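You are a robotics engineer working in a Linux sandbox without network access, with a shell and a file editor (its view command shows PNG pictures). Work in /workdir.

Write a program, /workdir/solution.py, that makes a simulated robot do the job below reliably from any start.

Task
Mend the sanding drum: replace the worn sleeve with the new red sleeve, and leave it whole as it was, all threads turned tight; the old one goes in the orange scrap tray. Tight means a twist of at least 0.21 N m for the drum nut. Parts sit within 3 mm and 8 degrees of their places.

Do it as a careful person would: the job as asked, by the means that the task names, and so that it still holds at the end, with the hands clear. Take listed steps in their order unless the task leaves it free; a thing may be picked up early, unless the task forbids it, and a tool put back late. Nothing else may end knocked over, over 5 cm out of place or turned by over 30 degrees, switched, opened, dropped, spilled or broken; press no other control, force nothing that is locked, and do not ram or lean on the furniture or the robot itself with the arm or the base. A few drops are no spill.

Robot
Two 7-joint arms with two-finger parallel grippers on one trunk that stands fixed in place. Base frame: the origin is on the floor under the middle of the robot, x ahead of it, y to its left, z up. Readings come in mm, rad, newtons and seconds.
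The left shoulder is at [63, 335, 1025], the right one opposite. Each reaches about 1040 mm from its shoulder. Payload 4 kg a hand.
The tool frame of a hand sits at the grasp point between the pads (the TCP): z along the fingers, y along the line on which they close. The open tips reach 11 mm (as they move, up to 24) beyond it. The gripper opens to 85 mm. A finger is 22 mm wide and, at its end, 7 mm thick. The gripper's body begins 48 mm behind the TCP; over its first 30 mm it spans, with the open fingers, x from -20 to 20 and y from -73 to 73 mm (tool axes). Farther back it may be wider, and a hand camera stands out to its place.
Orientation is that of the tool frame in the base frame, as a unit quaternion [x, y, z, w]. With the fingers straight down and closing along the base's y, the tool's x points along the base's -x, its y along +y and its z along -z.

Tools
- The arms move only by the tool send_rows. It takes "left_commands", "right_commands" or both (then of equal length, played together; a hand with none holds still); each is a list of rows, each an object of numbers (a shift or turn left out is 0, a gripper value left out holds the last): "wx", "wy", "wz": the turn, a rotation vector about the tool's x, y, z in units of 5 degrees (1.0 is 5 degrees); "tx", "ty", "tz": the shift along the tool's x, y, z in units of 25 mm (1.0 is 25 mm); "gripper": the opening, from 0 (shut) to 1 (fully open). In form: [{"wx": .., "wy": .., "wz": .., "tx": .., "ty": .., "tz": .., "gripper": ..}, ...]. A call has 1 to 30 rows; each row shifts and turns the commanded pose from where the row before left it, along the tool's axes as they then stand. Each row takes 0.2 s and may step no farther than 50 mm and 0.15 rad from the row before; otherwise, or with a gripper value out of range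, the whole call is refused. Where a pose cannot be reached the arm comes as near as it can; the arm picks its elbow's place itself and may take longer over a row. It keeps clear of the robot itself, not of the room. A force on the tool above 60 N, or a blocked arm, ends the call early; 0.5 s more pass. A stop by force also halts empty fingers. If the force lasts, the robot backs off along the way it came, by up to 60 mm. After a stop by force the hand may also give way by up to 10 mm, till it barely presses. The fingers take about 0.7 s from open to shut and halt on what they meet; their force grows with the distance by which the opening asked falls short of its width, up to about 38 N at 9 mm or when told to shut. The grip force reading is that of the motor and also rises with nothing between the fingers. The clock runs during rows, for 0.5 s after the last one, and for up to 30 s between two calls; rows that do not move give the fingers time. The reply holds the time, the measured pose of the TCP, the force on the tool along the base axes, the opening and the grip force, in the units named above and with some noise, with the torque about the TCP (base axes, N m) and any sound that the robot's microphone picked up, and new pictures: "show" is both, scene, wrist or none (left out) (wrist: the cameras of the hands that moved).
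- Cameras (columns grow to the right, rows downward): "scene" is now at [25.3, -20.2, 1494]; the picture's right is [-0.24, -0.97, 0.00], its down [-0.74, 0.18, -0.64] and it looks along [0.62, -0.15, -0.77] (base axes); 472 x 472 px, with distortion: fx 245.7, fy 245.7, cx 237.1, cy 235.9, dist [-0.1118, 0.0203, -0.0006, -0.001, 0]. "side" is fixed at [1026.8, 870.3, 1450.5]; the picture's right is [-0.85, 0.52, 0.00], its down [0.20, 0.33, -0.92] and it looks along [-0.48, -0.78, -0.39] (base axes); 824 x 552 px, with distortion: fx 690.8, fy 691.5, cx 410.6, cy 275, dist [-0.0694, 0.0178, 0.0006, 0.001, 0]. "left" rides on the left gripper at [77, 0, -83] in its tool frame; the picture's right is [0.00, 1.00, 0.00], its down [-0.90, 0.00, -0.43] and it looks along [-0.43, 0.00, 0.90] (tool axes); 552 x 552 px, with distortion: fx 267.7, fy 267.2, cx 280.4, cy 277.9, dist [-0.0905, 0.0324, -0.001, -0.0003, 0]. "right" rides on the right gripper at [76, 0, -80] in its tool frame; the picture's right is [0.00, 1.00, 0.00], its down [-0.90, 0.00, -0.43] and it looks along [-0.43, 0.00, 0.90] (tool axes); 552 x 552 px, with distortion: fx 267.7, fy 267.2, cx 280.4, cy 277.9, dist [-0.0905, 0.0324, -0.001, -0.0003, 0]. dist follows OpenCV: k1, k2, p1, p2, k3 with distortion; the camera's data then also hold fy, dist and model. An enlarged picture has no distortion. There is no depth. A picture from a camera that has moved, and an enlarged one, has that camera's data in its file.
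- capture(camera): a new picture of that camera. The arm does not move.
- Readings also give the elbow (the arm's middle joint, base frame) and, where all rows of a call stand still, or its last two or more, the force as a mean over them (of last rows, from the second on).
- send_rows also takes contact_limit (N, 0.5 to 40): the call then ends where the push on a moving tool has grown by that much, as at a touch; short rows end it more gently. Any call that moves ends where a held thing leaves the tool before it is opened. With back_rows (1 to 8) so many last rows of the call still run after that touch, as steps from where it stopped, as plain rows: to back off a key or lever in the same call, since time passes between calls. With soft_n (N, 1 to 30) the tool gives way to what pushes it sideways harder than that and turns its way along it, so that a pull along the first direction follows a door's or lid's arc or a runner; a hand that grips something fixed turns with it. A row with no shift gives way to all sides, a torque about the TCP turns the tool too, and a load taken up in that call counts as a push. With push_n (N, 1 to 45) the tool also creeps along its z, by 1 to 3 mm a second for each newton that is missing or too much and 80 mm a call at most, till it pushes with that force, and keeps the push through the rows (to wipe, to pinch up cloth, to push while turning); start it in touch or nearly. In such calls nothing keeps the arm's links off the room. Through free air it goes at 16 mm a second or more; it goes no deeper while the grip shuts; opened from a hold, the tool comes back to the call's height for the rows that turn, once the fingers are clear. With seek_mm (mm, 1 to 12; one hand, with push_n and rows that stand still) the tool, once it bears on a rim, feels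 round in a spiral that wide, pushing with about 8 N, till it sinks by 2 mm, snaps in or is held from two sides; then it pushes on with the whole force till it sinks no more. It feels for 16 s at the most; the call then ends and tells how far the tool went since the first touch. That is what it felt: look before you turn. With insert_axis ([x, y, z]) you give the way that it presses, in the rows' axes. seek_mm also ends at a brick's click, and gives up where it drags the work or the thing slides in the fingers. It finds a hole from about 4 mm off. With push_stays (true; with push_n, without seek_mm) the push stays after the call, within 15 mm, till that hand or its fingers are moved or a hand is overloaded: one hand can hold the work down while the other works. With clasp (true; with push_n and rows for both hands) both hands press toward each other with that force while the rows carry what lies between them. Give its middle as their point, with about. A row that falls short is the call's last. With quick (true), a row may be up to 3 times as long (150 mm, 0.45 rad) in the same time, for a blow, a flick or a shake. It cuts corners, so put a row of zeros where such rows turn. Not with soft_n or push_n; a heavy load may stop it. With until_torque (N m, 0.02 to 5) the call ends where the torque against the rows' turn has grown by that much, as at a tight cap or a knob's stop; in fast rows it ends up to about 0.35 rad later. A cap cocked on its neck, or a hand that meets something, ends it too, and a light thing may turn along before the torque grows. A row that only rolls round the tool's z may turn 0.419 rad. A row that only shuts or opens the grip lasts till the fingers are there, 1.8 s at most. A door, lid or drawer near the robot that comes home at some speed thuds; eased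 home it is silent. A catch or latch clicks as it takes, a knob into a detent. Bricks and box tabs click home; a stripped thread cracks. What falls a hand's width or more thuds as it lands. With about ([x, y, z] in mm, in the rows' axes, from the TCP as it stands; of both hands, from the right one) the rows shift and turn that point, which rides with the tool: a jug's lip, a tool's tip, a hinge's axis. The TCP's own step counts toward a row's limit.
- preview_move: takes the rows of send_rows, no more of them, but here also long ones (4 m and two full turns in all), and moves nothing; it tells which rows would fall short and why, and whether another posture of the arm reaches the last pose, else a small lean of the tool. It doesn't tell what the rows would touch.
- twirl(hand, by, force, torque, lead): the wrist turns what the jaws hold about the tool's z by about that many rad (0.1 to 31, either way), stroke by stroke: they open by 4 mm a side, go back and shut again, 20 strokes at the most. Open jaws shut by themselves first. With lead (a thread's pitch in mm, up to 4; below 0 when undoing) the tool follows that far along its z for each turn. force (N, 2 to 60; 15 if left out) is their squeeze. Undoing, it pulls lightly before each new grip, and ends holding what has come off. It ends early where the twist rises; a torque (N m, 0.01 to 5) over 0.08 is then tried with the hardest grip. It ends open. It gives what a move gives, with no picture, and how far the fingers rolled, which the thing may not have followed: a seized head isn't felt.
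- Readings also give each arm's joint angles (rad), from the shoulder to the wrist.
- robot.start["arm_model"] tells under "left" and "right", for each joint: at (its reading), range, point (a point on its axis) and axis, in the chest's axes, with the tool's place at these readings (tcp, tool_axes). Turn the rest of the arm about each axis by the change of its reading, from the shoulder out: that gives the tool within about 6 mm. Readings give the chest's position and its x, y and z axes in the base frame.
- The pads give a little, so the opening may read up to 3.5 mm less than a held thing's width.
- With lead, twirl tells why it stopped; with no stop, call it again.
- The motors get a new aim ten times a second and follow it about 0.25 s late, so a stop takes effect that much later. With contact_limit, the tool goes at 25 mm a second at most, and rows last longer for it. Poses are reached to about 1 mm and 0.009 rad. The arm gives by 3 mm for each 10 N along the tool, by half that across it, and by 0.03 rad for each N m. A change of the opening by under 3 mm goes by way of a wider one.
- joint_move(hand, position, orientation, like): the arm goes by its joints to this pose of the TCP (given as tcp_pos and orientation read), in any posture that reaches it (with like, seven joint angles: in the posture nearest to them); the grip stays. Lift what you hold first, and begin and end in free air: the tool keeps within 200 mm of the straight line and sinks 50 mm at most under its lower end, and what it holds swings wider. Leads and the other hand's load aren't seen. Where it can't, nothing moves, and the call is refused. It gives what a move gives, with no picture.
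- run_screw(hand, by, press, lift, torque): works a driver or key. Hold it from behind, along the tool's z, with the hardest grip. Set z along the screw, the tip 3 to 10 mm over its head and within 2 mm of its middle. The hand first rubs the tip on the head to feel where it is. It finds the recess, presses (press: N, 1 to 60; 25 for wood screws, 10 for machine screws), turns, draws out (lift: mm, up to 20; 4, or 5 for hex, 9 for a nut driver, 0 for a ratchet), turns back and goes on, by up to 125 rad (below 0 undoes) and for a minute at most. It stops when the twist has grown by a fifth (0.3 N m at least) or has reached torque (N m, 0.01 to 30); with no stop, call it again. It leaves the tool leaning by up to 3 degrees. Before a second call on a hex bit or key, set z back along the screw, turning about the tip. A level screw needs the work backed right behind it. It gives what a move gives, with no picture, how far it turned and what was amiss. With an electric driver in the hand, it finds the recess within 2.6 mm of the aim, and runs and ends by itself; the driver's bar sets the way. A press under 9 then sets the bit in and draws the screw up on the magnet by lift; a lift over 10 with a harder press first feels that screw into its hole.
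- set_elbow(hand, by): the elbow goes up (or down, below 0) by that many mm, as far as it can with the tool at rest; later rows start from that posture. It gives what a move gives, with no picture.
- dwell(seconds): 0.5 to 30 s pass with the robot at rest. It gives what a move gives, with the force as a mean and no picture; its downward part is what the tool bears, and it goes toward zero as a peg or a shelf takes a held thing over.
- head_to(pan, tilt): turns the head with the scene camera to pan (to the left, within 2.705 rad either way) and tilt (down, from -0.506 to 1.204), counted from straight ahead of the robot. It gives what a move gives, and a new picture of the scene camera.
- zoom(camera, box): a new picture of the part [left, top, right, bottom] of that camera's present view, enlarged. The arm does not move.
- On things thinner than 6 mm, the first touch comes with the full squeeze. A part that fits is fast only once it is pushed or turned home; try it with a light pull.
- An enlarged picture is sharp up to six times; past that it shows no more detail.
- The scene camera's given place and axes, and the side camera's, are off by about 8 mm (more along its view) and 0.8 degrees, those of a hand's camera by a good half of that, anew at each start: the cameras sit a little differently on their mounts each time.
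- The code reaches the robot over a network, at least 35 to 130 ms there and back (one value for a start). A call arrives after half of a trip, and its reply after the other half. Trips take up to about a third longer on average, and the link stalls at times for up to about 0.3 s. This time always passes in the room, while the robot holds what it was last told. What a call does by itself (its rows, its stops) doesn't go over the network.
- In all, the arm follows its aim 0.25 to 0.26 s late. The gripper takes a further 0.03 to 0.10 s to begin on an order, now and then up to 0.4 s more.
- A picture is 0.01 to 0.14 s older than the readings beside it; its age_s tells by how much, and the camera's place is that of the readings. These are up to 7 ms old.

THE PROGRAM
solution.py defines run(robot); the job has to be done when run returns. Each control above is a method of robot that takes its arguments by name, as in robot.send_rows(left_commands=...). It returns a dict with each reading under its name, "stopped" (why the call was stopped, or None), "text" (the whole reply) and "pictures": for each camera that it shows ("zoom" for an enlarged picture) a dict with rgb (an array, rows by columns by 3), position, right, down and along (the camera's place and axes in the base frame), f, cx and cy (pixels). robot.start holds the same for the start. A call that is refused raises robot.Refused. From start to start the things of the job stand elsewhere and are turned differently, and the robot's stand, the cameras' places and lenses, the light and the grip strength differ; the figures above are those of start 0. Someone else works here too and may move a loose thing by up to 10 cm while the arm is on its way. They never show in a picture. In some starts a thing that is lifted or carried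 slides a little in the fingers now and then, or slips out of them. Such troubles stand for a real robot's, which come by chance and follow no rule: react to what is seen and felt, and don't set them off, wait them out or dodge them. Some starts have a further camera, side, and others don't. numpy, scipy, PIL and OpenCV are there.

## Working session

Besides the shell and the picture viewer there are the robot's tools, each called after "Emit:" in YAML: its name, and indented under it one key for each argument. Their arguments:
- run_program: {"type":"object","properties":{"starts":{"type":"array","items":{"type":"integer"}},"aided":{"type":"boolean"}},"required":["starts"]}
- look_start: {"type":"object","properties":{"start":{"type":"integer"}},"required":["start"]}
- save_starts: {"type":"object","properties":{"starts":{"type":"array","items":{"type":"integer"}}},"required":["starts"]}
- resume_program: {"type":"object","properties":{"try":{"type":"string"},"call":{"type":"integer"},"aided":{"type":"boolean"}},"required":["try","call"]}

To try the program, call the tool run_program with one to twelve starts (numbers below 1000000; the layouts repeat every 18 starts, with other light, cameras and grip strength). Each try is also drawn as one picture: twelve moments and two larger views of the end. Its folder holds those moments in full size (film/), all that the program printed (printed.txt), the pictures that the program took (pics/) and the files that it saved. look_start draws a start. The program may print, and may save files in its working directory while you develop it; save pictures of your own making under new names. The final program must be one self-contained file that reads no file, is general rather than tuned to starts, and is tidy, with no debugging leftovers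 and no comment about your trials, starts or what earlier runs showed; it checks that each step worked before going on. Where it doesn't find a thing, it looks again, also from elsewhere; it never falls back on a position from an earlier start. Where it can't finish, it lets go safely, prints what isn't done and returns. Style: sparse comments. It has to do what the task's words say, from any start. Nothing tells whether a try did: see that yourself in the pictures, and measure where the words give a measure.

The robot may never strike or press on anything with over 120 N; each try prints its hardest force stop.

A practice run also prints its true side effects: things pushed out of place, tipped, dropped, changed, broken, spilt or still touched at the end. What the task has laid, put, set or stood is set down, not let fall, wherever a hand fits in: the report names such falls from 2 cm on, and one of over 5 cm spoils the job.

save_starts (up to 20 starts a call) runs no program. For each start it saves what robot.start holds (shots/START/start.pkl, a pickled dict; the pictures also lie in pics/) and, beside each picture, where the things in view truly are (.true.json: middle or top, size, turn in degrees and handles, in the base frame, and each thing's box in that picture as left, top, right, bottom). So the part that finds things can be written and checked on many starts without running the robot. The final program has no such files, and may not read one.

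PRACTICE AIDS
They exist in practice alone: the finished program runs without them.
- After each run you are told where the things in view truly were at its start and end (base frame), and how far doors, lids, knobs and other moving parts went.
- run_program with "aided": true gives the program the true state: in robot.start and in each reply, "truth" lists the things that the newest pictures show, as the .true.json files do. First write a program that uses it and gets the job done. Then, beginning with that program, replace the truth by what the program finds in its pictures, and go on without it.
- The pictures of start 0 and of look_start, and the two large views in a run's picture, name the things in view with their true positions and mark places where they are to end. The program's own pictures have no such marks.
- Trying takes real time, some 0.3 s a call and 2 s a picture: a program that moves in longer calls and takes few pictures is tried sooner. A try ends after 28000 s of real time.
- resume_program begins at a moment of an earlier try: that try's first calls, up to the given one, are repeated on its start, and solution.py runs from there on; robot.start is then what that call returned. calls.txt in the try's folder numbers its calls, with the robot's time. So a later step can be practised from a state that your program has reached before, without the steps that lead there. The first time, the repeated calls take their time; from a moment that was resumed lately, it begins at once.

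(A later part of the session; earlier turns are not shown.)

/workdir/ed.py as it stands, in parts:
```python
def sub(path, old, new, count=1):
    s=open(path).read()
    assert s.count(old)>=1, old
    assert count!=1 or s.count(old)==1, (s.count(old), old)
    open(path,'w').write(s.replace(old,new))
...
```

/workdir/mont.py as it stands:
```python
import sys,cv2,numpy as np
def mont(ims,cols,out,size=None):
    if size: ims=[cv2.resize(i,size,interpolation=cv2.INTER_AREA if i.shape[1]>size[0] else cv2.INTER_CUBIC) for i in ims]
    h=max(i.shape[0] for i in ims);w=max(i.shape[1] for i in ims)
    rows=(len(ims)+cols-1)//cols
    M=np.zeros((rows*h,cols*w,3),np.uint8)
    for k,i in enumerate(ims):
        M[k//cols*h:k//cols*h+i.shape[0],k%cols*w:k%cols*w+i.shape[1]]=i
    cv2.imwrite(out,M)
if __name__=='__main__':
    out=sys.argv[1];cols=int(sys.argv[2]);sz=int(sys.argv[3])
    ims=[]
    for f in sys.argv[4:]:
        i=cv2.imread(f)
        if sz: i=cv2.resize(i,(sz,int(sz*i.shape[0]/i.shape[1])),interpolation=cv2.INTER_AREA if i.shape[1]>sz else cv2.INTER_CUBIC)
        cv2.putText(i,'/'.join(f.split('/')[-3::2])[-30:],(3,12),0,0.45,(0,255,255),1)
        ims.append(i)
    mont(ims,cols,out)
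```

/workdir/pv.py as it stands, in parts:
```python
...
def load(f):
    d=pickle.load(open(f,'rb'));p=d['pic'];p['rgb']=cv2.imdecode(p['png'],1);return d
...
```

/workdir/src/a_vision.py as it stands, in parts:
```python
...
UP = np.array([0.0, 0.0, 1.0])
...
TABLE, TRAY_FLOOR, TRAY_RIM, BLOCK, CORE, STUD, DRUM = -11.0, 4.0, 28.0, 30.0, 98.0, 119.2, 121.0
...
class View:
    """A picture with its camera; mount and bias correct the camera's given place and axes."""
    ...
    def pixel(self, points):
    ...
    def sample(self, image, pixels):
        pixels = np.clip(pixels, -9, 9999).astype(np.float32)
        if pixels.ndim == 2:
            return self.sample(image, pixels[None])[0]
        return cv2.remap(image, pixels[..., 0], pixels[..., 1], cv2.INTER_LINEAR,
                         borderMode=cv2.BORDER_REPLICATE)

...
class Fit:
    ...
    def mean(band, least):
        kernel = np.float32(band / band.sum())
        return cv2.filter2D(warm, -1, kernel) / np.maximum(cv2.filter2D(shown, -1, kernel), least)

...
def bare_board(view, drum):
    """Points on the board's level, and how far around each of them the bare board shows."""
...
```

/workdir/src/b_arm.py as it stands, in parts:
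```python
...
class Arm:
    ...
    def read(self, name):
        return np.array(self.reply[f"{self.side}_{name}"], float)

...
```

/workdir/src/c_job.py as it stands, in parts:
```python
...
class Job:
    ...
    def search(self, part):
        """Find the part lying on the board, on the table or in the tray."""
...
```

```bash
cd /workdir && cat src/a_vision.py; cat src/z_dev.py; cat build.py ed.py summ.py ctx.py
```

```text
"""Replace the worn sleeve of the sanding drum with the new red one.

Lengths are in mm, in the base frame. A part's place is the middle of its top face.
"""
from contextlib import suppress
from dataclasses import dataclass, replace

import cv2
import numpy as np
from scipy.optimize import least_squares
from scipy.spatial.transform import Rotation

UP = np.array([0.0, 0.0, 1.0])


@dataclass(frozen=True)
class Part:
    name: str
    width: float
    height: float
    depth: float  # of the finger tips under its top
    seat: float  # of its foot over the board, on the drum
    entry: float  # over the board, where its bore meets the arbor
    rims: tuple  # radius, height, half of the visible arc in degrees (below 0: the far side)
    colour: tuple = None  # from hue, to hue, least saturation


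# Heights over the board.
TABLE, TRAY_FLOOR, TRAY_RIM, BLOCK, CORE, STUD, DRUM = -11.0, 4.0, 28.0, 30.0, 98.0, 119.2, 121.0
TRAY_SIDE, BLOCK_RADIUS, PITCH, THREAD = 110.0, 51.0, 1.25, 7.4
TIGHT = 0.21
BLUISH = (180, 245, 0.15)

SLEEVE_RIMS = ((25.3, 0, 180), (22.6, 0, 180), (25.5, -25.7, 50))
NUT = Part("drum nut", 30, 14, 11.3, 107, STUD, ((14.6, -0.3, 180), (5.0, 0, 180)), (20, 130, 0.1))
PLATE = Part("pressure plate", 52, 8, 6.5, 99, STUD, ((25.8, -0.3, 180), (5.0, 0, 180)))
YELLOW = Part("yellow sleeve", 51, 26, 11, 73, CORE, SLEEVE_RIMS, (33, 105, 0.22))
RING = Part("parting ring", 54, 8, 6.8, 65, CORE, ((26.8, 0, 180), (22.7, 0, 180)), (207, 250, 0.52))
WORN = Part("worn sleeve", 51, 26, 11, 39, CORE, SLEEVE_RIMS)
RED = Part("red sleeve", 51, 26, 11, 39, CORE, SLEEVE_RIMS, (-60, 18, 0.11))
NUT_ON_DRUM = NUT.rims + ((2.9, -1.7, 180),)
DRUM_TOP = NUT_ON_DRUM + ((25.8, -14.3, 130),)
STUD_TIP = ((2.9, 0, 180), (3.9, -1.0, -80))


class Trouble(Exception):
    """A step did not work."""


def on_arbor(part):
    """The part with only those arcs of its rims that the core leaves in sight."""
    if part.seat + part.height > CORE:
        return part
    return replace(part, rims=tuple((radius, z, min(arc, 80)) for radius, z, arc in part.rims))


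def turn(vector):
    return Rotation.from_rotvec(vector).as_matrix()


def unit(vector):
    return vector / max(np.linalg.norm(vector), 1e-9)


def at(point, z):
    return np.array([point[0], point[1], z], float)


def gap(a, b):
    return float(np.hypot(a[0] - b[0], a[1] - b[1]))


def wrapped(angle):
    return (angle + np.pi) % (2 * np.pi) - np.pi


def circle(centre, radius, count=24):
    angles = np.arange(count) * 2 * np.pi / count
    return centre + radius * np.stack([np.cos(angles), np.sin(angles), 0 * angles], -1)


class View:
    """A picture with its camera; mount and bias correct the camera's given place and axes."""

    def __init__(self, picture, mount=np.zeros(6), bias=np.zeros(3)):
        self.picture, self.rgb = picture, picture["rgb"]
        axes = np.column_stack([picture[k] for k in ("right", "down", "along")])
        self.place = np.asarray(picture["position"], float) - bias + axes @ mount[:3]
        self.axes = axes @ turn(mount[3:])
        self.f = np.array([picture["f"], picture.get("fy", picture["f"])])
        self.middle = np.array([picture["cx"], picture["cy"]])
        self.dist = np.asarray(picture.get("dist", np.zeros(5)), float)
        self.tone = cv2.GaussianBlur(np.sqrt(self.rgb.astype(np.float32) + 4), (0, 0), 0.8)
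        self.hidden = np.zeros(self.rgb.shape[:2], np.float32)

    def pixel(self, points):
        q = (np.asarray(points) - self.place) @ self.axes
        depth = np.maximum(q[..., 2], 1e-3)
        x, y = q[..., 0] / depth, q[..., 1] / depth
        r2 = np.minimum(x * x + y * y, 4.0)
        k1, k2, p1, p2, k3 = self.dist
        k = 1 + r2 * (k1 + r2 * (k2 + r2 * k3))
        x, y = (x * k + 2 * p1 * x * y + p2 * (r2 + 2 * x * x),
                y * k + 2 * p2 * x * y + p1 * (r2 + 2 * y * y))
        return np.stack([x, y], -1) * self.f + self.middle

    def ray(self, pixel):
        raw = (np.asarray(pixel, float) - self.middle) / self.f
        x, y = cv2.undistortPoints(raw.reshape(1, 1, 2), np.eye(3), self.dist).ravel()
        return unit(self.axes @ [x, y, 1.0])

    def on_level(self, point, z):
        """Where the line of sight through point meets the level z."""
        return self.place + (point - self.place) * (z - self.place[2]) / (point[2] - self.place[2])

    def scale(self, point):
        return self.f[0] / max((point - self.place) @ self.axes[:, 2], 20.0)

    def sample(self, image, pixels):
        pixels = np.clip(pixels, -9, 9999).astype(np.float32)
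        if pixels.ndim == 2:
            return self.sample(image, pixels[None])[0]
        return cv2.remap(image, pixels[..., 0], pixels[..., 1], cv2.INTER_LINEAR,
                         borderMode=cv2.BORDER_REPLICATE)

    def hide(self, points):
        hull = cv2.convexHull(np.clip(self.pixel(points), -9999, 9999).astype(np.int32))
        cv2.fillConvexPoly(self.hidden, hull, 1.0)

    def shows(self, pixels):
        inside = np.all((pixels > 2) & (pixels < np.array(self.rgb.shape[1::-1]) - 3), axis=-1)
        return inside & (self.sample(self.hidden, pixels) < 0.5)

    def colours(self, points):
        return self.sample(self.rgb, self.pixel(points))


def has_colour(rgb, colour):
    flat = cv2.cvtColor(np.float32(rgb).reshape(-1, 1, 3) / 255, cv2.COLOR_RGB2HSV)
    hue, saturation, value = np.moveaxis(flat.reshape(np.shape(rgb)), -1, 0)
    return ((hue - colour[0]) % 360 <= colour[1] - colour[0]) & (saturation > colour[2]) & (value > 0.1)


def level_grid(centre, half, step):
    ticks = np.arange(-round(half / step), round(half / step) + 1) * step
    x, y = np.meshgrid(ticks, ticks, indexing="ij")
    return np.stack([x, y, 0 * x], -1) + centre


def rim_points(rims, top, axis, eye):
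    """Points on the visible arcs of coaxial rims, and their outward directions."""
    near = unit((eye - top) - axis * ((eye - top) @ axis) + 1e-6)
    across = np.cross(axis, near)
    points, outward = [], []
    for radius, height, arc in rims:
        count = int(np.clip(radius * abs(arc) / 45, abs(arc) / 6, 96))
        angles = np.radians(arc) * ((np.arange(count) + 0.5) * 2 / count - 1) + np.pi * (arc < 0)
        ways = np.outer(np.cos(angles), near) + np.outer(np.sin(angles), across)
        points.append(top + axis * height + ways * radius)
        outward.append(ways)
    return np.concatenate(points), np.concatenate(outward)


def spot_rims(view, rims, guess, half, count=1):
    """The places on guess's level, up to half away, where the rims match the edges best."""
    step = max(0.3, 1.0 / view.scale(guess), half / 260)
    margin = max(r[0] for r in rims) * 1.15 + max(abs(r[1]) for r in rims) + 3
    grid = level_grid(guess, half + margin, step)
    pixels = view.pixel(grid)
    flat = cv2.GaussianBlur(view.sample(view.tone, pixels), (0, 0), 0.9)
    gx, gy = np.gradient(flat, axis=(0, 1))
    xx, xy, yy = (gx * gx).sum(-1), (gx * gy).sum(-1), (gy * gy).sum(-1)
    weight = view.shows(pixels) / (xx + yy + 0.012)

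    points, outward = rim_points(rims, guess, UP, view.place)
    shrink = (view.place[2] - guess[2]) / (view.place[2] - points[:, 2:])
    offsets = (view.place + (points - view.place) * shrink - guess)[:, :2]
    n = int(margin / step)
    cells = tuple(np.clip(np.round(offsets / step).astype(int) + n, 0, 2 * n).T)
    score = 0
    for field, value in ((xx - yy, outward[:, 0] ** 2 - outward[:, 1] ** 2),
                         (2 * xy, 2 * outward[:, 0] * outward[:, 1])):
        kernel = np.zeros((2 * n + 1, 2 * n + 1), np.float32)
        np.add.at(kernel, cells, value / len(points))
        score = score + cv2.filter2D(np.float32(field * weight), -1, kernel,
                                     borderType=cv2.BORDER_CONSTANT)
    score[np.abs(grid - guess).max(-1) > half] = -1
    found = []
    for _ in range(count):
        cell = np.unravel_index(score.argmax(), score.shape)
        found.append((float(score[cell]), grid[cell].copy()))
        cv2.circle(score, (int(cell[1]), int(cell[0])), int(6 / step) + 1, -1, -1)
    return found


def best(candidates):
    return max(candidates, key=lambda candidate: candidate[0])


@dataclass
class Fit:
    top: np.ndarray
    axis: np.ndarray
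    match: float


def edges_near(view, points, tangents, window):
    """The nearest strong edge across each rim point: its pixel, direction and weight."""
    pixels = view.pixel(points)
    tangent = view.pixel(points + 0.1 * tangents) - pixels
    tangent /= np.linalg.norm(tangent, axis=1, keepdims=True) + 1e-9
    normal = tangent[:, ::-1] * [1, -1]
    steps = np.arange(-np.ceil(window) - 2, np.ceil(window) + 2.1, 0.5)
    line = pixels[:, None] + steps[None, :, None] * normal[:, None]
    profile = sum(view.sample(view.tone, line + s * tangent[:, None]) for s in (-1.5, 0, 1.5)) / 3
    slope = np.linalg.norm(profile[:, 3:] - profile[:, :-3], axis=-1) / 1.5
    steps = steps[1:-4] + 0.75
    left, mid, right = slope[:, :-2], slope[:, 1:-1], slope[:, 2:]
    merit = np.sqrt(mid) * (mid >= left) * (mid >= right) * np.exp(-(steps / window) ** 2)
    peak = (np.arange(len(points)), merit.argmax(1))
    bend = np.minimum(left[peak] - 2 * mid[peak] + right[peak], -1e-6)
    shift = steps[peak[1]] + np.clip(0.25 * (left[peak] - right[peak]) / bend, -0.5, 0.5)
    weight = mid[peak] ** 2 / (mid[peak] ** 2 + 0.005) * (merit[peak] > 0) * view.shows(pixels)
    return pixels + shift[:, None] * normal, normal, weight


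def fit_rims(view, rims, top, axis=UP, free=2, windows=(1.6, 1.0, 0.6, 0.5)):
    """Refine a part's pose on its edges. free: 2 (level place), 3 (height too), 5 (tilt too)."""
    scale = view.scale(top)
    for window in windows:
        points, outward = rim_points(rims, top, axis, view.place)
        pixels, normal, weight = edges_near(view, points, np.cross(axis, outward),
                                            max(window * scale, 1.2))
        side = unit(np.cross(axis, [0.31, 0.52, 0.8]))

        def change(v):
            v = np.r_[v, np.zeros(5 - free)]
            return v[:3], turn((v[3] * side + v[4] * np.cross(axis, side)) / 25)

        def miss(v):
            shift, lean = change(v)
            moved = view.pixel((points - top) @ lean.T + top + shift)
            return ((moved - pixels) * normal).sum(1) / scale

        solved = least_squares(lambda v: np.r_[miss(v) * weight, 0.02 * v], np.zeros(free),
                               loss="cauchy", f_scale=max(window / 3, 0.4 / scale), max_nfev=12).x
        close = np.abs(miss(solved)) < max(0.45, 0.9 / scale)
        shift, lean = change(solved)
        top, axis = top + shift, lean @ axis
    return Fit(top, axis, float(np.mean(close * weight)))


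def looks_like(view, part, top, axis=UP):
    middle = (part.rims[0][0] + part.rims[1][0]) / 2
    face = view.colours(rim_points([(middle, 0, part.rims[0][2])], top, axis, view.place)[0])
    if part.colour:
        return np.mean(has_colour(face, part.colour) | (part is NUT) & (face.min(-1) > 215)) > 0.5
    return all(np.mean(has_colour(face, (*other.colour[:2], 0.6))) < 0.5 for other in (YELLOW, RING))


def band_shows(view, part, drum, saturation):
    """The share of the part's colour on the near side of its place on the drum."""
    band = rim_points([(part.width / 2, part.seat + part.height / 2, 45)], drum, UP, view.place)[0]
    return np.mean(has_colour(view.colours(band), (*part.colour[:2], saturation)))


def spot_drum(view):
    """The top of the whole drum in a wide view, told by its rims and its coloured bands."""
    found = []
    ahead = view.place + view.ray(view.middle - [0, 60])
    for drop in np.geomspace(130, 520, 30):
        middle = view.on_level(ahead, view.place[2] - drop)
        for score, top in spot_rims(view, DRUM_TOP, middle, drop, 3):
            bands = [band_shows(view, part, top - UP * DRUM, 0.4) for part in (YELLOW, RING)]
            if score > 0.4 and bands[0] > 0.4:
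                found.append((score + 0.1 * sum(bands), top))
    return best(found)[1] if found else None


def square(centre, side, angle, count=9):
    edge = np.array([[side / 2, t, 0] for t in np.linspace(-side / 2, side / 2, count)[1:]])
    return centre + np.concatenate([edge @ turn(UP * (angle + k * np.pi / 2)).T for k in range(4)])


def spot_tray(view, guess, half):
    """A score, the middle of the tray's rim and its turn: a square much redder than what lies around."""
    step = 2.0
    grid = level_grid(guess, half + TRAY_SIDE, step)
    pixels = view.pixel(grid)
    rgb = np.float32(view.sample(view.rgb, pixels)) + 20
    shown = np.float32(view.shows(pixels))
    warm = shown * np.clip(np.log(rgb[..., 0] / rgb[..., 1]) * 5, 0, 1)
    cells = level_grid(np.zeros(3), 0.85 * TRAY_SIDE, step)

    def mean(band, least):
        kernel = np.float32(band / band.sum())
        return cv2.filter2D(warm, -1, kernel) / np.maximum(cv2.filter2D(shown, -1, kernel), least)

    found = []
    for angle in np.radians(np.arange(0, 90, 5)):
        out = np.abs(cells @ turn(UP * angle)).max(-1) - TRAY_SIDE / 2
        score = mean((out > -18) & (out < 0), 0.6) - mean((out > 1) & (out < 12), 0.3)
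        cell = np.unravel_index(score.argmax(), score.shape)
        found.append((score[cell], grid[cell].copy(), angle))
    return best(found)


def bare_board(view, drum):
    """Points on the board's level, and how far around each of them the bare board shows."""
    step = 2.0
    grid = level_grid(drum, 230, step)
    pixels = view.pixel(grid)
    rgb = cv2.GaussianBlur(np.float32(view.sample(view.rgb, pixels)), (0, 0), 1.0)
    bluish = view.shows(pixels) & has_colour(rgb, BLUISH)
    near = np.linalg.norm(grid - drum, axis=-1) < 140
    if not (bluish & near).any():
        return grid, np.zeros(bluish.shape)
    shade = np.log(rgb + 4) - np.log(np.median(rgb[bluish & near], axis=0) + 4)
    alike = (np.abs(shade[..., 1:] - shade[..., :1]) < [0.25, 0.42]).all(-1) & (shade[..., 0] < 0.6)
    bare = cv2.morphologyEx(np.uint8(bluish & alike), cv2.MORPH_CLOSE, np.ones((2, 2)))
    patches = cv2.connectedComponents(bare)[1]
    bare = np.pad(bare * np.isin(patches, patches[near]), 1)
    return grid, step * cv2.distanceTransform(bare, cv2.DIST_L2, 5)[1:-1, 1:-1]


import pickle, time, os, traceback
np.set_printoptions(precision=2, suppress=True, linewidth=250)
_LOG = open("log.txt", "w")
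_STATE = dict(t=0, n=0, truth={}, reply=None, pic=0)


def _fmt(v):
    if isinstance(v, (float, np.floating)):
        return f"{v:.3f}"
    if isinstance(v, tuple):
        return "(" + ", ".join(map(_fmt, v)) + ")"
    return str(v)


def note(*a):
    print(f"[{_STATE['n']} {_STATE['t']:.0f}s] >>", *map(_fmt, a), file=_LOG, flush=True)


class _Spy:
    def __init__(self, robot):
        self._r, self.start, self.Refused = robot, robot.start, robot.Refused
        _STATE["reply"] = robot.start

    def __getattr__(self, name):
        def call(**k):
            r = getattr(self._r, name)(**k)
            S = _STATE
            S["n"] += 1
            line = ""
            if "right_tcp_pos" in r:
                S["t"], S["reply"] = r["time_s"], r
                rows = k.get("right_commands", [])
                opts = {a: b for a, b in k.items() if not a.endswith("commands")}
                sounds = [l for l in r["text"].split("\n") if "sound" in l.lower() or "heard" in l.lower()]
                line = f"{len(rows)}r {opts or ''} {r['right_tcp_pos']} F{r['right_ft_force']} M{r['right_moment']} w{r['right_width']} g{r['right_grip_force']} q7 {r['right_joint angles'][6]} {(r['stopped'] or '')[:90].replace('(right hand): the force on the tool changed by as much as was asked; the command','CONTACT')} {sounds or ''}"
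            for cam, p in (r.get("pictures") or {}).items():
                S["pic"] += 1
                q = dict(p, rgb=None, png=cv2.imencode(".png", p["rgb"])[1])
                pickle.dump(dict(pic=q, reply={a: b for a, b in S["reply"].items() if a not in ("pictures", "arm_model")},
                                 truth=r.get("truth")), open(f"p{S['n']:04d}.pkl", "wb"))
                p["n"] = S["n"]
                for t in r.get("truth") or []:
                    v = (t.get("centre", t.get("top")), t.get("tilt"), t.get("yaw"))
                    if S["truth"].get(t["name"]) != v:
                        S["truth"][t["name"]] = v
                        line += f" |{t['name']} {v[0]} t{v[1]} y{v[2]}"
            print(f"[{S['n']} {S['t']:.0f}s] {name} {line}", file=_LOG, flush=True)
            return r
        return call


_fit_rims = fit_rims


def fit_rims(view, rims, top, axis=UP, free=2, **k):
    jaws = None
    fit = _fit_rims(view, rims, top, axis, free, **k)
    n = view.picture.get("n", 0)
    view.fits = getattr(view, "fits", []) + [(rims, fit, jaws)]
    img = np.ascontiguousarray(view.rgb[..., ::-1])
    img[(view.hidden > 0) & (np.indices(view.hidden.shape).sum(0) % 9 == 0)] = (255, 0, 255)
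    for i, (r, f, j) in enumerate(view.fits):
        if i in (0, len(view.fits) - 1):
            for p in view.pixel(rim_points(r, f.top, f.axis, view.place)[0]):
                cv2.circle(img, tuple(np.clip(p * 16, -1e6, 1e6).astype(int).tolist()), 16, (0, 0, 255) if i else (0, 255, 0), -1, cv2.LINE_AA, 4)
        cv2.putText(img, f"{n} {f.top} m{f.match:.2f}", (4, 40 + 20 * i), 0, 0.6, (0, 255, 255), 1)
    cv2.imwrite(f"f{n:04d}.jpg", img)
    pickle.dump(dict(place=view.place, axes=view.axes, hidden=np.packbits(view.hidden > 0), fits=[(r, f.top, f.axis, f.match, j) for r, f, j in view.fits]), open(f"f{n:04d}.pkl", "wb"))
    return fit


_run = run


def run(robot):
    try:
        _run(_Spy(robot))
    except Exception:
        traceback.print_exc(file=_LOG)
        print(traceback.format_exc()[-600:])
    print("calls", _STATE["n"], "time", _STATE["t"])
    _LOG.flush()
import sys,re
s=''.join(open(f'src/{n}.py').read() for n in ('a_vision','b_arm','c_job'))
if 'final' in sys.argv:
    s=''.join(l for l in s.splitlines(True) if not re.match(r'\s*note\(',l))
else:
    s+=open('src/z_dev.py').read()
    for a in sys.argv[1:]: s+=open(a).read()
open('solution.py','w').write(s)
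compile(s,'solution.py','exec')
print(len(s.splitlines()),'lines')
def sub(path, old, new, count=1):
    s=open(path).read()
    assert s.count(old)>=1, old
    assert count!=1 or s.count(old)==1, (s.count(old), old)
    open(path,'w').write(s.replace(old,new))
def cut(path, start, end, new=''):
    s=open(path).read()
    i=s.index(start); j=s.index(end,i)
    open(path,'w').write(s[:i]+new+s[j:])
A,B,C,Z=('src/a_vision.py','src/b_arm.py','src/c_job.py','src/z_dev.py')
import sys,re
for run in sys.argv[1:]:
    log=open(run+'/log.txt').read()
    g=lambda p:re.findall(p,log)
    print(run[5:],'| tw',[(a,b[-10:],c) for a,b,c in g(r'>> twirl (\S+) (.*) (\S+)\n')],'| insp',[(a,re.findall(r'\(([\d.]{1,4})',b)) for a,b in g(r'>> inspect \[.*?\] (\S+) (.*)')],
      '| sits',''.join('n' if 'None None' in s else 'y' for s in g(r'>> sits (.*)')),'| over',[a for a in g(r'>> over (\S+)') if a!='0'],
      '| seat',[float(z) for z in g(r'>> seated .*? \[\s*\S+\s+\S+\s+(\S+?)\s*\]') if abs(float(z))>1.2],'| down',[float(z) for z in g(r'>> set down .*? \[\s*\S+\s+\S+\s+(\S+?)\s*\]') if abs(float(z))>1.5],
      '| minmatch',min([float(m) for m in g(r'>> arbor \[.*?\] (\S+)')] or [0]),g(r'\[(\d+) \d+s\] >> TROUBLE (.{0,50})'))
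import sys,re
run,pat,b,a=sys.argv[1],sys.argv[2],int(sys.argv[3]),int(sys.argv[4]);mx=int(sys.argv[5]) if len(sys.argv)>5 else 9
L=open(run+'/log.txt').read().splitlines();last=-1
for i in [i for i,l in enumerate(L) if re.search(pat,l)][:mx]:
    if i-b>last+1: print('--')
    for j in range(max(i-b,last+1),min(i+a+1,len(L))):
        l=re.sub(r' M\[.*?\]','',L[j]).replace('send_rows ','').replace("'contact_limit'",'cl').replace('(right hand)','')
        if not l.strip().endswith('zoom'): print(l[:170])
        last=j
```

```bash
cd /workdir && grep -n ">>" runs/021_start44/log.txt | cut -c1-170 | head -70; ls runs/021_start44 | grep -v -E '^(p|f)[0-9]{4}' 
```

```text
30:[29 61s] >> calibrated [477.34  95.46 931.07] [0.14 0.3  0.11 0.29 0.18 0.06 0.14 0.21 0.58] [ 4.21 -0.74  1.46  0.    0.    0.  ] [ 0.62 -0.19  0.02]
36:[34 72s] >> tray 0.840 [array([571.34,   1.46, 838.07]), np.float64(0.7853981633974483)]
40:[37 74s] >> sight red sleeve 0.000 [439.65  20.02 836.07] 0.997 0.803
41:[37 74s] >> sight red sleeve -11.000 [441.79  18.14 825.07] 0.699 0.027
44:[39 77s] >> spot drum nut 89.381 [487.34 -56.54 810.07] -2.094 16.623
47:[41 79s] >> arbor rough [476.95  95.62 929.27] 0.953
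48:[41 79s] >> arbor [476.95  95.62 929.27] 0.953
55:[47 90s] >> grip drum nut [-0.05 -0.42  0.62] 30.0 [ 0.2 -0.4  0.1]
57:[48 97s] >> stroke  1.136 [ 2.1  0.8 -1.9] [ 0.   -0.1  -0.01]
62:[52 106s] >> regrip [-0.85 -0.62  0.39] [ 0.3  0.5 -0.2]
64:[53 112s] >> stroke  2.271 [-0.9  0.2 -2.1] [ 0.09  0.03 -0.01]
69:[57 120s] >> regrip [ 0.35 -0.22  0.05] [ 0.8 -1.1  0.4]
71:[58 126s] >> stroke  3.407 [-1.  -0.7 -0.4] [-0.01  0.05 -0.03]
76:[62 134s] >> regrip [-0.05 -0.12 -0.18] [ 0.  -0.3  0.2]
78:[63 140s] >> stroke  4.543 [ 0.4  0.4 -0.2] [ 0.01 -0.01 -0.02]
82:[66 148s] >> regrip [-0.45 -0.12  0.58] [-0.2 -0.5  0. ]
84:[67 153s] >> stroke  5.679 [-1.  -0.7  1.3] [ 0.   -0.01  0.02]
86:[68 155s] >> pull 0.000 -2.800
92:[73 164s] >> regrip [-0.35  0.38 -0.35] [-0.2 -1.1 -0.4]
94:[74 170s] >> stroke  6.814 [-0.8 -0.5 -3.1] [-0.03  0.08 -0.02]
96:[75 171s] >> pull 0.200 -7.700
102:[80 181s] >> regrip [-0.25 -0.12  0.61] [ 0.5 -0.1  0.8]
104:[81 187s] >> stroke  7.400 [0.3 0.7 0. ] [-0.02  0.   -0.01]
106:[82 188s] >> pull 1.800 -0.400
114:[89 203s] >> set down drum nut [-0.2  -0.07  0.  ]
118:[92 205s] >> sight drum nut 0.000 [487.18 -56.98 824.07] 0.999 1.411
119:[92 205s] >> sight drum nut -11.000 [484.6  -61.84 813.07] 0.619 9.627
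123:[95 210s] >> spot pressure plate 85.794 [390.95 231.62 810.07] 0.000 56.299
126:[97 212s] >> arbor rough [477.24  96.03 929.27] 0.900
127:[97 212s] >> arbor [477.42  95.93 929.27] 0.939
132:[101 218s] >> grip pressure plate [-0.32  0.67  0.71] 52.0 [-0.6 -0.8  3.5]
139:[107 230s] >> set down pressure plate [-0.36 -0.02  0.2 ]
143:[110 232s] >> sight pressure plate 0.000 [390.39 232.26 818.07] 0.909 1.356
144:[110 232s] >> sight pressure plate -11.000 [393.93 231.57 807.07] 0.397 2.870
148:[113 236s] >> spot yellow sleeve 86.653 [391.42 231.93 810.07] 0.000 68.629
151:[115 237s] >> arbor rough [477.19  95.45 929.27] 0.958
152:[115 237s] >> arbor [477.49  95.44 929.27] 0.968
157:[119 243s] >> grip yellow sleeve [ 0.61  0.26 -0.48] 50.7 [-0.8  0.7 -0.8]
164:[125 254s] >> set down yellow sleeve [0.08 0.67 8.2 ]
168:[128 257s] >> sight yellow sleeve 0.000 [393.57 232.47 836.07] 0.709 0.557
169:[128 257s] >> sight yellow sleeve -11.000 [384.83 233.73 825.07] 0.583 0.705
173:[131 261s] >> spot parting ring 86.031 [439.49 177.44 810.07] -1.309 15.041
176:[133 262s] >> arbor rough [476.7   95.77 929.27] 0.841
177:[133 262s] >> arbor [477.37  95.79 929.27] 0.938
183:[138 269s] >> grip parting ring [0.13 0.21 0.3 ] 54.2 [ 0.2 -0.7  1.1]
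190:[144 282s] >> set down parting ring [0.69 1.03 0.  ]
194:[147 284s] >> sight parting ring 0.000 [440.29 179.32 818.07] 0.884 0.539
195:[147 284s] >> sight parting ring -11.000 [442.24 175.77 807.07] 0.630 1.186
199:[150 288s] >> arbor rough [477.26  95.34 929.27] 0.955
200:[150 288s] >> arbor [477.5   95.39 929.27] 0.967
205:[154 294s] >> grip worn sleeve [ 0.1  -0.49 -0.18] 50.7 [1.3 1.3 0.8]
210:[158 302s] >> tray 0.984 [array([573.34,  -0.54, 838.07]), np.float64(0.7853981633974483)]
215:[162 311s] >> set down worn sleeve [-0.07  0.34  0.1 ]
219:[165 313s] >> sight worn sleeve 4.000 [572.75  -0.2  840.07] 0.961 0.910
223:[168 317s] >> sight red sleeve 0.000 [439.36  20.63 836.07] 0.997 0.393
224:[168 317s] >> sight red sleeve -11.000 [442.95  20.4  825.07] 0.698 1.162
227:[170 319s] >> sight red sleeve 0.000 [438.86  20.77 836.07] 0.894 0.910
228:[170 319s] >> sight red sleeve -11.000 [445.37  23.28 825.07] 0.564 1.649
233:[174 325s] >> grip red sleeve [-0.06  0.53 -0.48] 50.8 [-0.5 -0.6  0.3]
238:[178 330s] >> arbor rough [477.24  95.4  929.27] 0.996
239:[178 330s] >> arbor [477.12  95.47 929.27] 0.994
243:[181 335s] >> over 0 [-0.33  0.58  2.3 ]
247:[184 342s] >> seated red sleeve [-0.23 -0.32  0.2 ] [ 0.6 -0.2  0.7]
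251:[187 344s] >> sight red sleeve 39 [476.93  95.36 875.07] 0.996 0.171
252:[187 344s] >> sits None [476.93  95.36 875.07] False
255:[189 347s] >> sight parting ring 0.000 [440.13 179.08 818.07] 0.943 0.034
256:[189 347s] >> sight parting ring -11.000 [440.22 177.04 807.07] 0.708 1.076
259:[191 349s] >> sight parting ring 0.000 [440.02 179.39 818.07] 0.954 0.657
260:[191 349s] >> sight parting ring -11.000 [440.75 175.75 807.07] 0.762 0.933
265:[195 355s] >> grip parting ring [0.28 0.51 0.9 ] 54.4 [-0.2 -0.6 -0.4]
calls.txt
film
film.png
log.txt
pics
printed.txt
solution.py
```

```bash
cd /workdir && cat pv.py; sed -n 144,149p runs/021_start44/log.txt | cut -c1-200; python - <<'E'
import pickle,cv2,numpy as np
d=pickle.load(open('runs/021_start44/p0113.pkl','rb'))
im=cv2.imdecode(d['pic']['png'],1)[...,::-1]
cv2.imwrite('t.png',cv2.resize(im,None,fx=1.5,fy=1.5))
E
```

```text
import sys,pickle,cv2,numpy as np
from mont import mont
def load(f):
    d=pickle.load(open(f,'rb'));p=d['pic'];p['rgb']=cv2.imdecode(p['png'],1);return d
if __name__=='__main__':
    out,cols,sz=sys.argv[1],int(sys.argv[2]),int(sys.argv[3]);ims=[]
    for f in sys.argv[4:]:
        i=load(f)['pic']['rgb'][...,::-1].copy()
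        i=cv2.resize(i,(sz,int(sz*i.shape[0]/i.shape[1])),interpolation=cv2.INTER_AREA)
        cv2.putText(i,f[5:],(3,12),0,0.4,(0,255,255),1);ims.append(i)
    mont(ims,cols,out)
[110 232s] >> sight pressure plate -11.000 [393.93 231.57 807.07] 0.397 2.870
[111 234s] send_rows 3r  [390.4, 231.2, 982.1] F[0.1, -0.4, 0.4] M[0.03, 0.01, 0.01] w66.1 g0.0 q7 1.824  
[112 236s] send_rows 6r  [456.8, 96.1, 1060.5] F[-0.5, -0.8, -0.6] M[0.01, -0.02, 0.01] w66.1 g0.1 q7 1.934  
[113 236s] capture 
[113 236s] >> spot yellow sleeve 86.653 [391.42 231.93 810.07] 0.000 68.629
[114 237s] send_rows 4r  [476.9, 95.7, 981.0] F[0.2, 0.4, -0.5] M[-0.01, 0.0, -0.01] w66.1 g0.1 q7 1.641  
```

View /workdir/t.png

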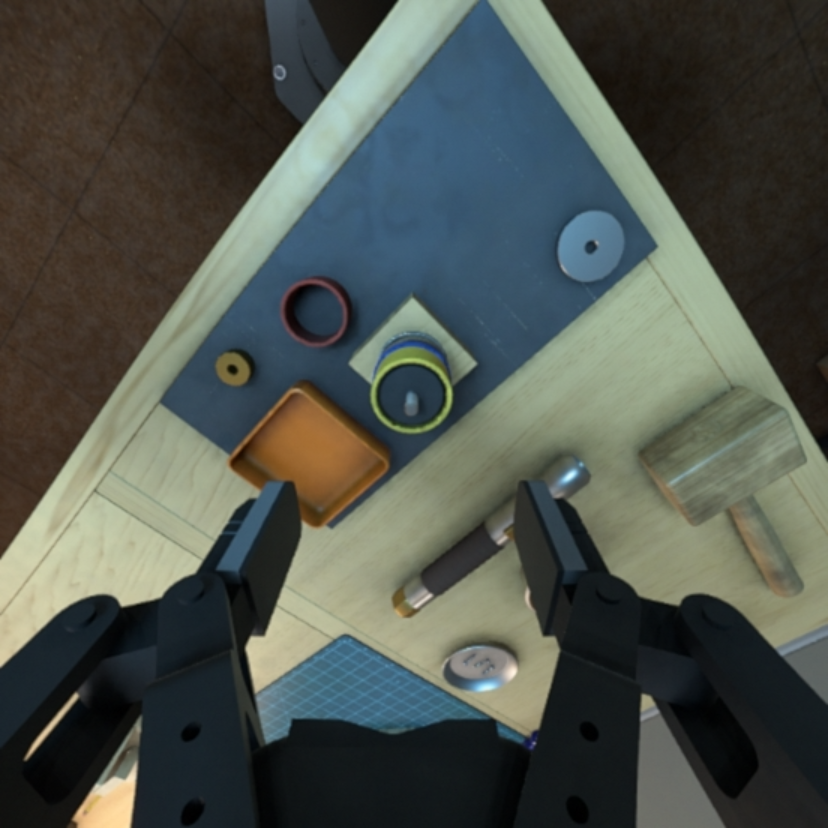

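```bash
cd /workdir && python ctx.py runs/021_start37 TROUBLE 3 1 9; python ctx.py runs/021_start45 TROUBLE 3 1 9; tail -5 runs/021_start42/log.txt | cut -c1-200
```

```text
[1 3s] 0r  [344.4, -151.8, 1212.1] F[-0.2, -0.6, -0.4] w85.3 g0.0 q7 2.583  
[2 5s] joint_move 0r {'hand': 'right', 'position': [450.0, -100.0, 1212.1], 'orientation': [0.0, 1.0, 0.0, 0.0], 'like': [0.5, 0.6, -0.2, 0.7, 0.1, 1.9, 2.5]} [450.4, -10
[3 6s] 4r  [496.1, -54.1, 1214.5] F[-0.1, -0.2, 1.7] w85.3 g0.2 q7 2.552  
[3 6s] >> TROUBLE a move ended early: fell short
[4 7s] 2r  [497.1, -52.6, 1213.8] F[0.1, 0.9, -0.6] w85.3 g0.0 q7 2.552  
--
[82 191s] 4r {cl: 6} [619.1, -44.8, 966.9] F[-0.9, 0.2, -0.8] w29.7 g37.7 q7 2.264  
[83 192s] 1r  [617.8, -47.3, 982.9] F[-0.4, -0.2, -1.5] w29.7 g37.4 q7 2.278  
[84 195s] 30r  [627.8, -95.6, 982.5] F[0.8, 0.4, 0.5] w0.2 g30.9 q7 0.855 stopped in row 13 : the held thing left the tool; the commanded pose is now th ['heard: thud']
[84 195s] >> TROUBLE the drum nut left the fingers
[85 198s] 15r  [619.4, -46.0, 983.4] F[0.4, 0.6, -0.2] w85.2 g0.0 q7 2.545  
--
[177 328s] 16r {cl: 6} [618.5, -46.5, 950.0] F[0.2, 0.6, -0.6] w50.7 g37.9 q7 2.768  
[178 330s] 2r  [617.6, -46.3, 983.9] F[0.4, 0.4, 0.2] w50.7 g37.0 q7 2.805  
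[179 332s] 9r  [725.4, -117.8, 981.4] F[0.0, 1.2, 0.3] w50.7 g37.1 q7 3.058  
[179 332s] >> TROUBLE a move ended early: fell short
[180 333s] 2r  [726.3, -118.7, 981.2] F[-0.5, -0.1, 0.6] w50.7 g37.4 q7 3.063  
[180 333s] >> TROUBLE a move ended early: fell short
[181 334s] 2r  [727.2, -120.4, 980.2] F[0.6, -0.3, 0.4] w50.7 g37.3 q7 3.065  
[181 334s] >> TROUBLE a move ended early: fell short
[182 335s] 2r  [728.2, -121.2, 980.0] F[1.0, 0.4, 0.0] w50.7 g37.6 q7 3.072  
[182 335s] >> TROUBLE a move ended early: fell short
[183 336s] 1r  [727.4, -121.4, 980.5] F[0.4, -1.0, -0.2] w50.7 g37.2 q7 3.056  
[183 336s] >> TROUBLE a move ended early: fell short
[184 336s] 2r  [728.2, -121.1, 979.9] F[-0.5, -0.2, -0.6] w50.7 g37.4 q7 3.061  
[184 336s] >> TROUBLE a move ended early: fell short
[185 337s] 1r  [727.4, -121.7, 980.3] F[-0.1, 0.2, -0.9] w50.7 g37.2 q7 3.056  
--
[153 291s] 16r {cl: 6} [584.2, -80.7, 947.6] F[-0.2, -0.2, 0.3] w50.4 g43.2 q7 2.695  
[154 292s] 2r  [583.4, -81.4, 981.0] F[-0.2, 0.1, -0.7] w50.4 g43.1 q7 2.717  
[155 294s] 9r  [695.1, -156.6, 980.7] F[0.0, -0.3, -0.4] w50.4 g43.8 q7 3.06  
[155 294s] >> TROUBLE a move ended early: fell short
[156 295s] 2r  [696.3, -159.0, 980.4] F[-0.1, -0.5, -0.4] w50.4 g43.8 q7 3.067  
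--
[190 343s] >> sight parting ring 0.000 [479.8  -92.7  817.77] 0.299 0.074
[190 343s] >> sight parting ring -11.000 [485.95 -91.99 806.77] 0.301 0.035
[190 343s] >> TROUBLE the parting ring is not where it was
[191 345s] 4r  [467.9, -85.2, 982.5] F[0.5, -0.7, -0.6] w68.6 g0.0 q7 1.55  
--
[246 417s] >> sight yellow sleeve 73 [583.31 -80.54 908.77] 0.967 0.034
[246 417s] >> found yellow sleeve None
[247 419s] 5r  [560.0, -201.9, 980.6] F[0.4, -0.3, -0.6] w65.9 g0.0 q7 2.435  
[247 419s] >> TROUBLE a move ended early: fell short
[248 420s] 2r  [566.5, -202.8, 979.5] F[0.8, -0.1, 0.3] w65.9 g0.0 q7 2.459  
--
[255 427s] >> grip pressure plate [-0.23  0.14  1.81] 51.3 [-1.1  0.7  2.4]
[256 428s] 2r  [565.0, -203.5, 845.2] F[0.5, 0.2, -0.9] w51.3 g43.8 q7 2.34  
[257 430s] 7r  [566.5, -203.4, 968.4] F[0.8, 0.0, 0.3] w0.0 g27.2 q7 2.443 stopped in row 7 : the held thing left the tool; the commanded pose is now the ['heard: thud']
[257 430s] >> TROUBLE the pressure plate left the fingers
[258 431s] 1r  [566.6, -203.0, 979.7] F[0.2, 0.0, 0.6] w0.0 g35.1 q7 2.457  
--
[337 538s] 20r {cl: 6} [583.6, -80.6, 956.8] F[-0.3, 1.0, 1.0] w29.4 g43.5 q7 2.405 stopped in row 4 : the force on the tool changed by as much as was asked; the  
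[337 538s] >> seated drum nut [-1.07 -0.2   5.8 ] [-0.3  1.   1. ]
[338 539s] 2r  [582.8, -80.7, 986.8] F[0.3, 0.0, -0.1] w29.4 g43.8 q7 2.435  
[338 539s] >> TROUBLE a move ended early: fell short
[339 540s] 3r  [616.7, -62.0, 979.1] F[0.0, 0.5, -0.8] w29.4 g43.9 q7 2.78  
--
[384 598s] >> sight drum nut 0.000 [ 574.74 -215.76  823.77] 0.886 1.281
[384 598s] >> sight drum nut -11.000 [ 580.54 -214.63  812.77] 0.582 9.548
[384 598s] >> TROUBLE the drum nut does not go onto the arbor as it is held
[385 600s] 3r  [574.9, -217.3, 979.5] F[0.6, -0.7, 0.3] w44.6 g0.0 q7 2.578  
[342 629s] >> arbor rough [545.95 -45.48 929.36] 0.920
[342 629s] >> arbor [545.95 -45.48 929.36] 0.920
[343 629s] zoom 
[343 629s] >> inspect [  0.35  -0.22 121.  ] 0.923 [np.float64(1.0), np.float64(1.0), np.float64(1.0)]
[344 631s] send_rows 4r  [503.7, -48.3, 1056.0] F[-0.9, 0.1, 0.2] M[0.01, 0.02, 0.03] w44.5 g0.1 q7 2.257  
```

```bash
cd /workdir && cat mont.py; cat > x_bare.py <<'E'
import re,glob,sys,pickle,cv2,numpy as np
exec(open('src/a_vision.py').read())
from pv import load
from mont import mont
ims=[]
for run in sorted(glob.glob('runs/018*')+glob.glob('runs/021*')):
    log=open(run+'/log.txt').read()
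    m=re.search(r'calibrated \[(.*?)\] \[.*?\] \[(.*?)\] \[(.*?)\]',log)
    top,mount,bias=[np.array(s.split(),float) for s in m.groups()]
    ns=re.findall(r'\[(\d+) \d+s\] >> spot parting ring',log)
    if not ns: continue
    d=load(f'{run}/p{int(ns[0]):04d}.pkl')
    v=View(d['pic'],mount,bias)
    grid,bare=bare_board(v,top-UP*DRUM)
    rgb=v.sample(v.rgb,v.pixel(grid))[...,::-1].copy()
    o=rgb.copy(); o[bare>0]=o[bare>0]//2+np.uint8([0,70,0]); o[bare>33]=(0,255,0)
    im=np.hstack([rgb,o]); cv2.putText(im,run[-7:],(3,12),0,0.4,(0,255,255),1); ims.append(im)
mont(ims,4,'t.png')
E
python x_bare.py
```

```text
import sys,cv2,numpy as np
def mont(ims,cols,out,size=None):
    if size: ims=[cv2.resize(i,size,interpolation=cv2.INTER_AREA if i.shape[1]>size[0] else cv2.INTER_CUBIC) for i in ims]
    h=max(i.shape[0] for i in ims);w=max(i.shape[1] for i in ims)
    rows=(len(ims)+cols-1)//cols
    M=np.zeros((rows*h,cols*w,3),np.uint8)
    for k,i in enumerate(ims):
        M[k//cols*h:k//cols*h+i.shape[0],k%cols*w:k%cols*w+i.shape[1]]=i
    cv2.imwrite(out,M)
if __name__=='__main__':
    out=sys.argv[1];cols=int(sys.argv[2]);sz=int(sys.argv[3])
    ims=[]
    for f in sys.argv[4:]:
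        i=cv2.imread(f)
        if sz: i=cv2.resize(i,(sz,int(sz*i.shape[0]/i.shape[1])),interpolation=cv2.INTER_AREA if i.shape[1]>sz else cv2.INTER_CUBIC)
        cv2.putText(i,'/'.join(f.split('/')[-3::2])[-30:],(3,12),0,0.45,(0,255,255),1)
        ims.append(i)
    mont(ims,cols,out)Traceback (most recent call last):
  File "/workdir/x_bare.py", line 9, in <module>
    top,mount,bias=[np.array(s.split(),float) for s in m.groups()]
                                                       ^^^^^^^^
AttributeError: 'NoneType' object has no attribute 'groups'
```

View /workdir/t.png

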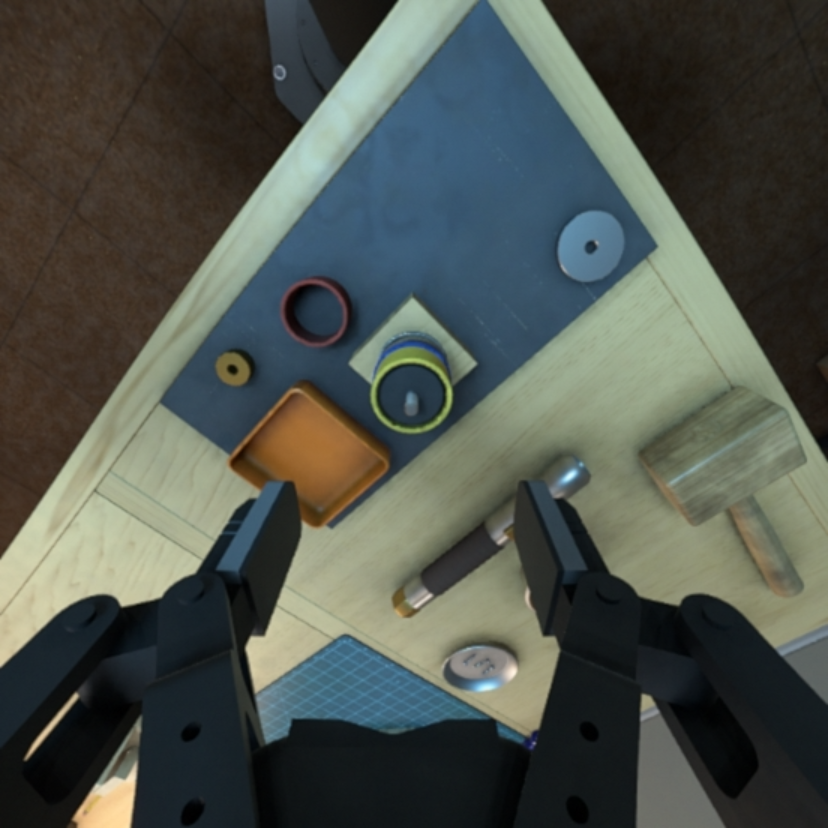

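```bash
cd /workdir && sed -i 's/^    top,mount,bias=/    if not m: continue\n    top,mount,bias=/' x_bare.py && python x_bare.py
```

```text
(no output)
```

View /workdir/t.png

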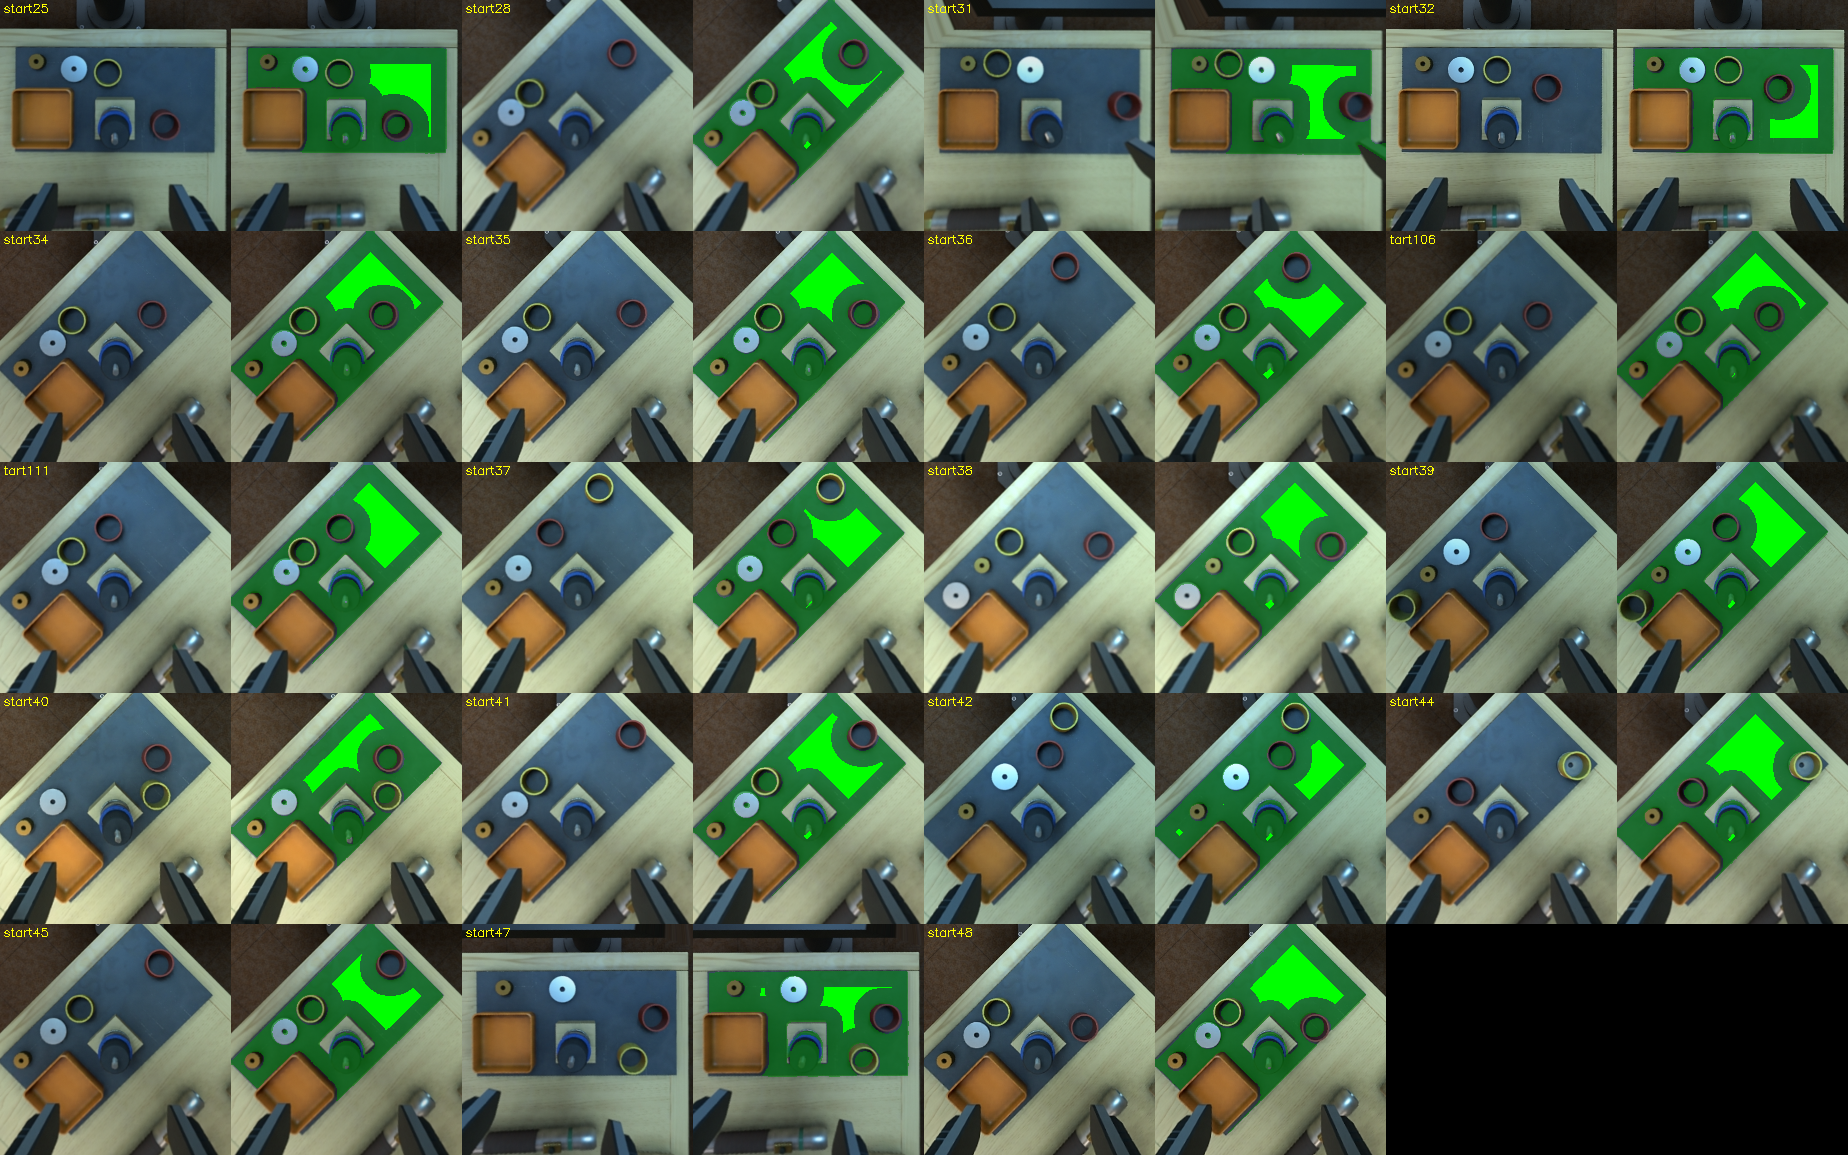

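```bash
cd /workdir && python - <<'E'
from ed import *
sub(A,'''    bare = cv2.morphologyEx(np.uint8(bluish & alike), cv2.MORPH_CLOSE, np.ones((2, 2)))
''','''    even = cv2.morphologyEx(shade.mean(-1), cv2.MORPH_GRADIENT, np.ones((3, 3))) < 0.25
    bare = cv2.morphologyEx(np.uint8(bluish & alike & even), cv2.MORPH_CLOSE, np.ones((2, 2)))
''')
E
cat >> x_bare.py <<'E'
import os
E
sed -i "s/>> spot parting ring/>> spot yellow sleeve/" x_bare.py; python x_bare.py
```

```text
(no output)
```

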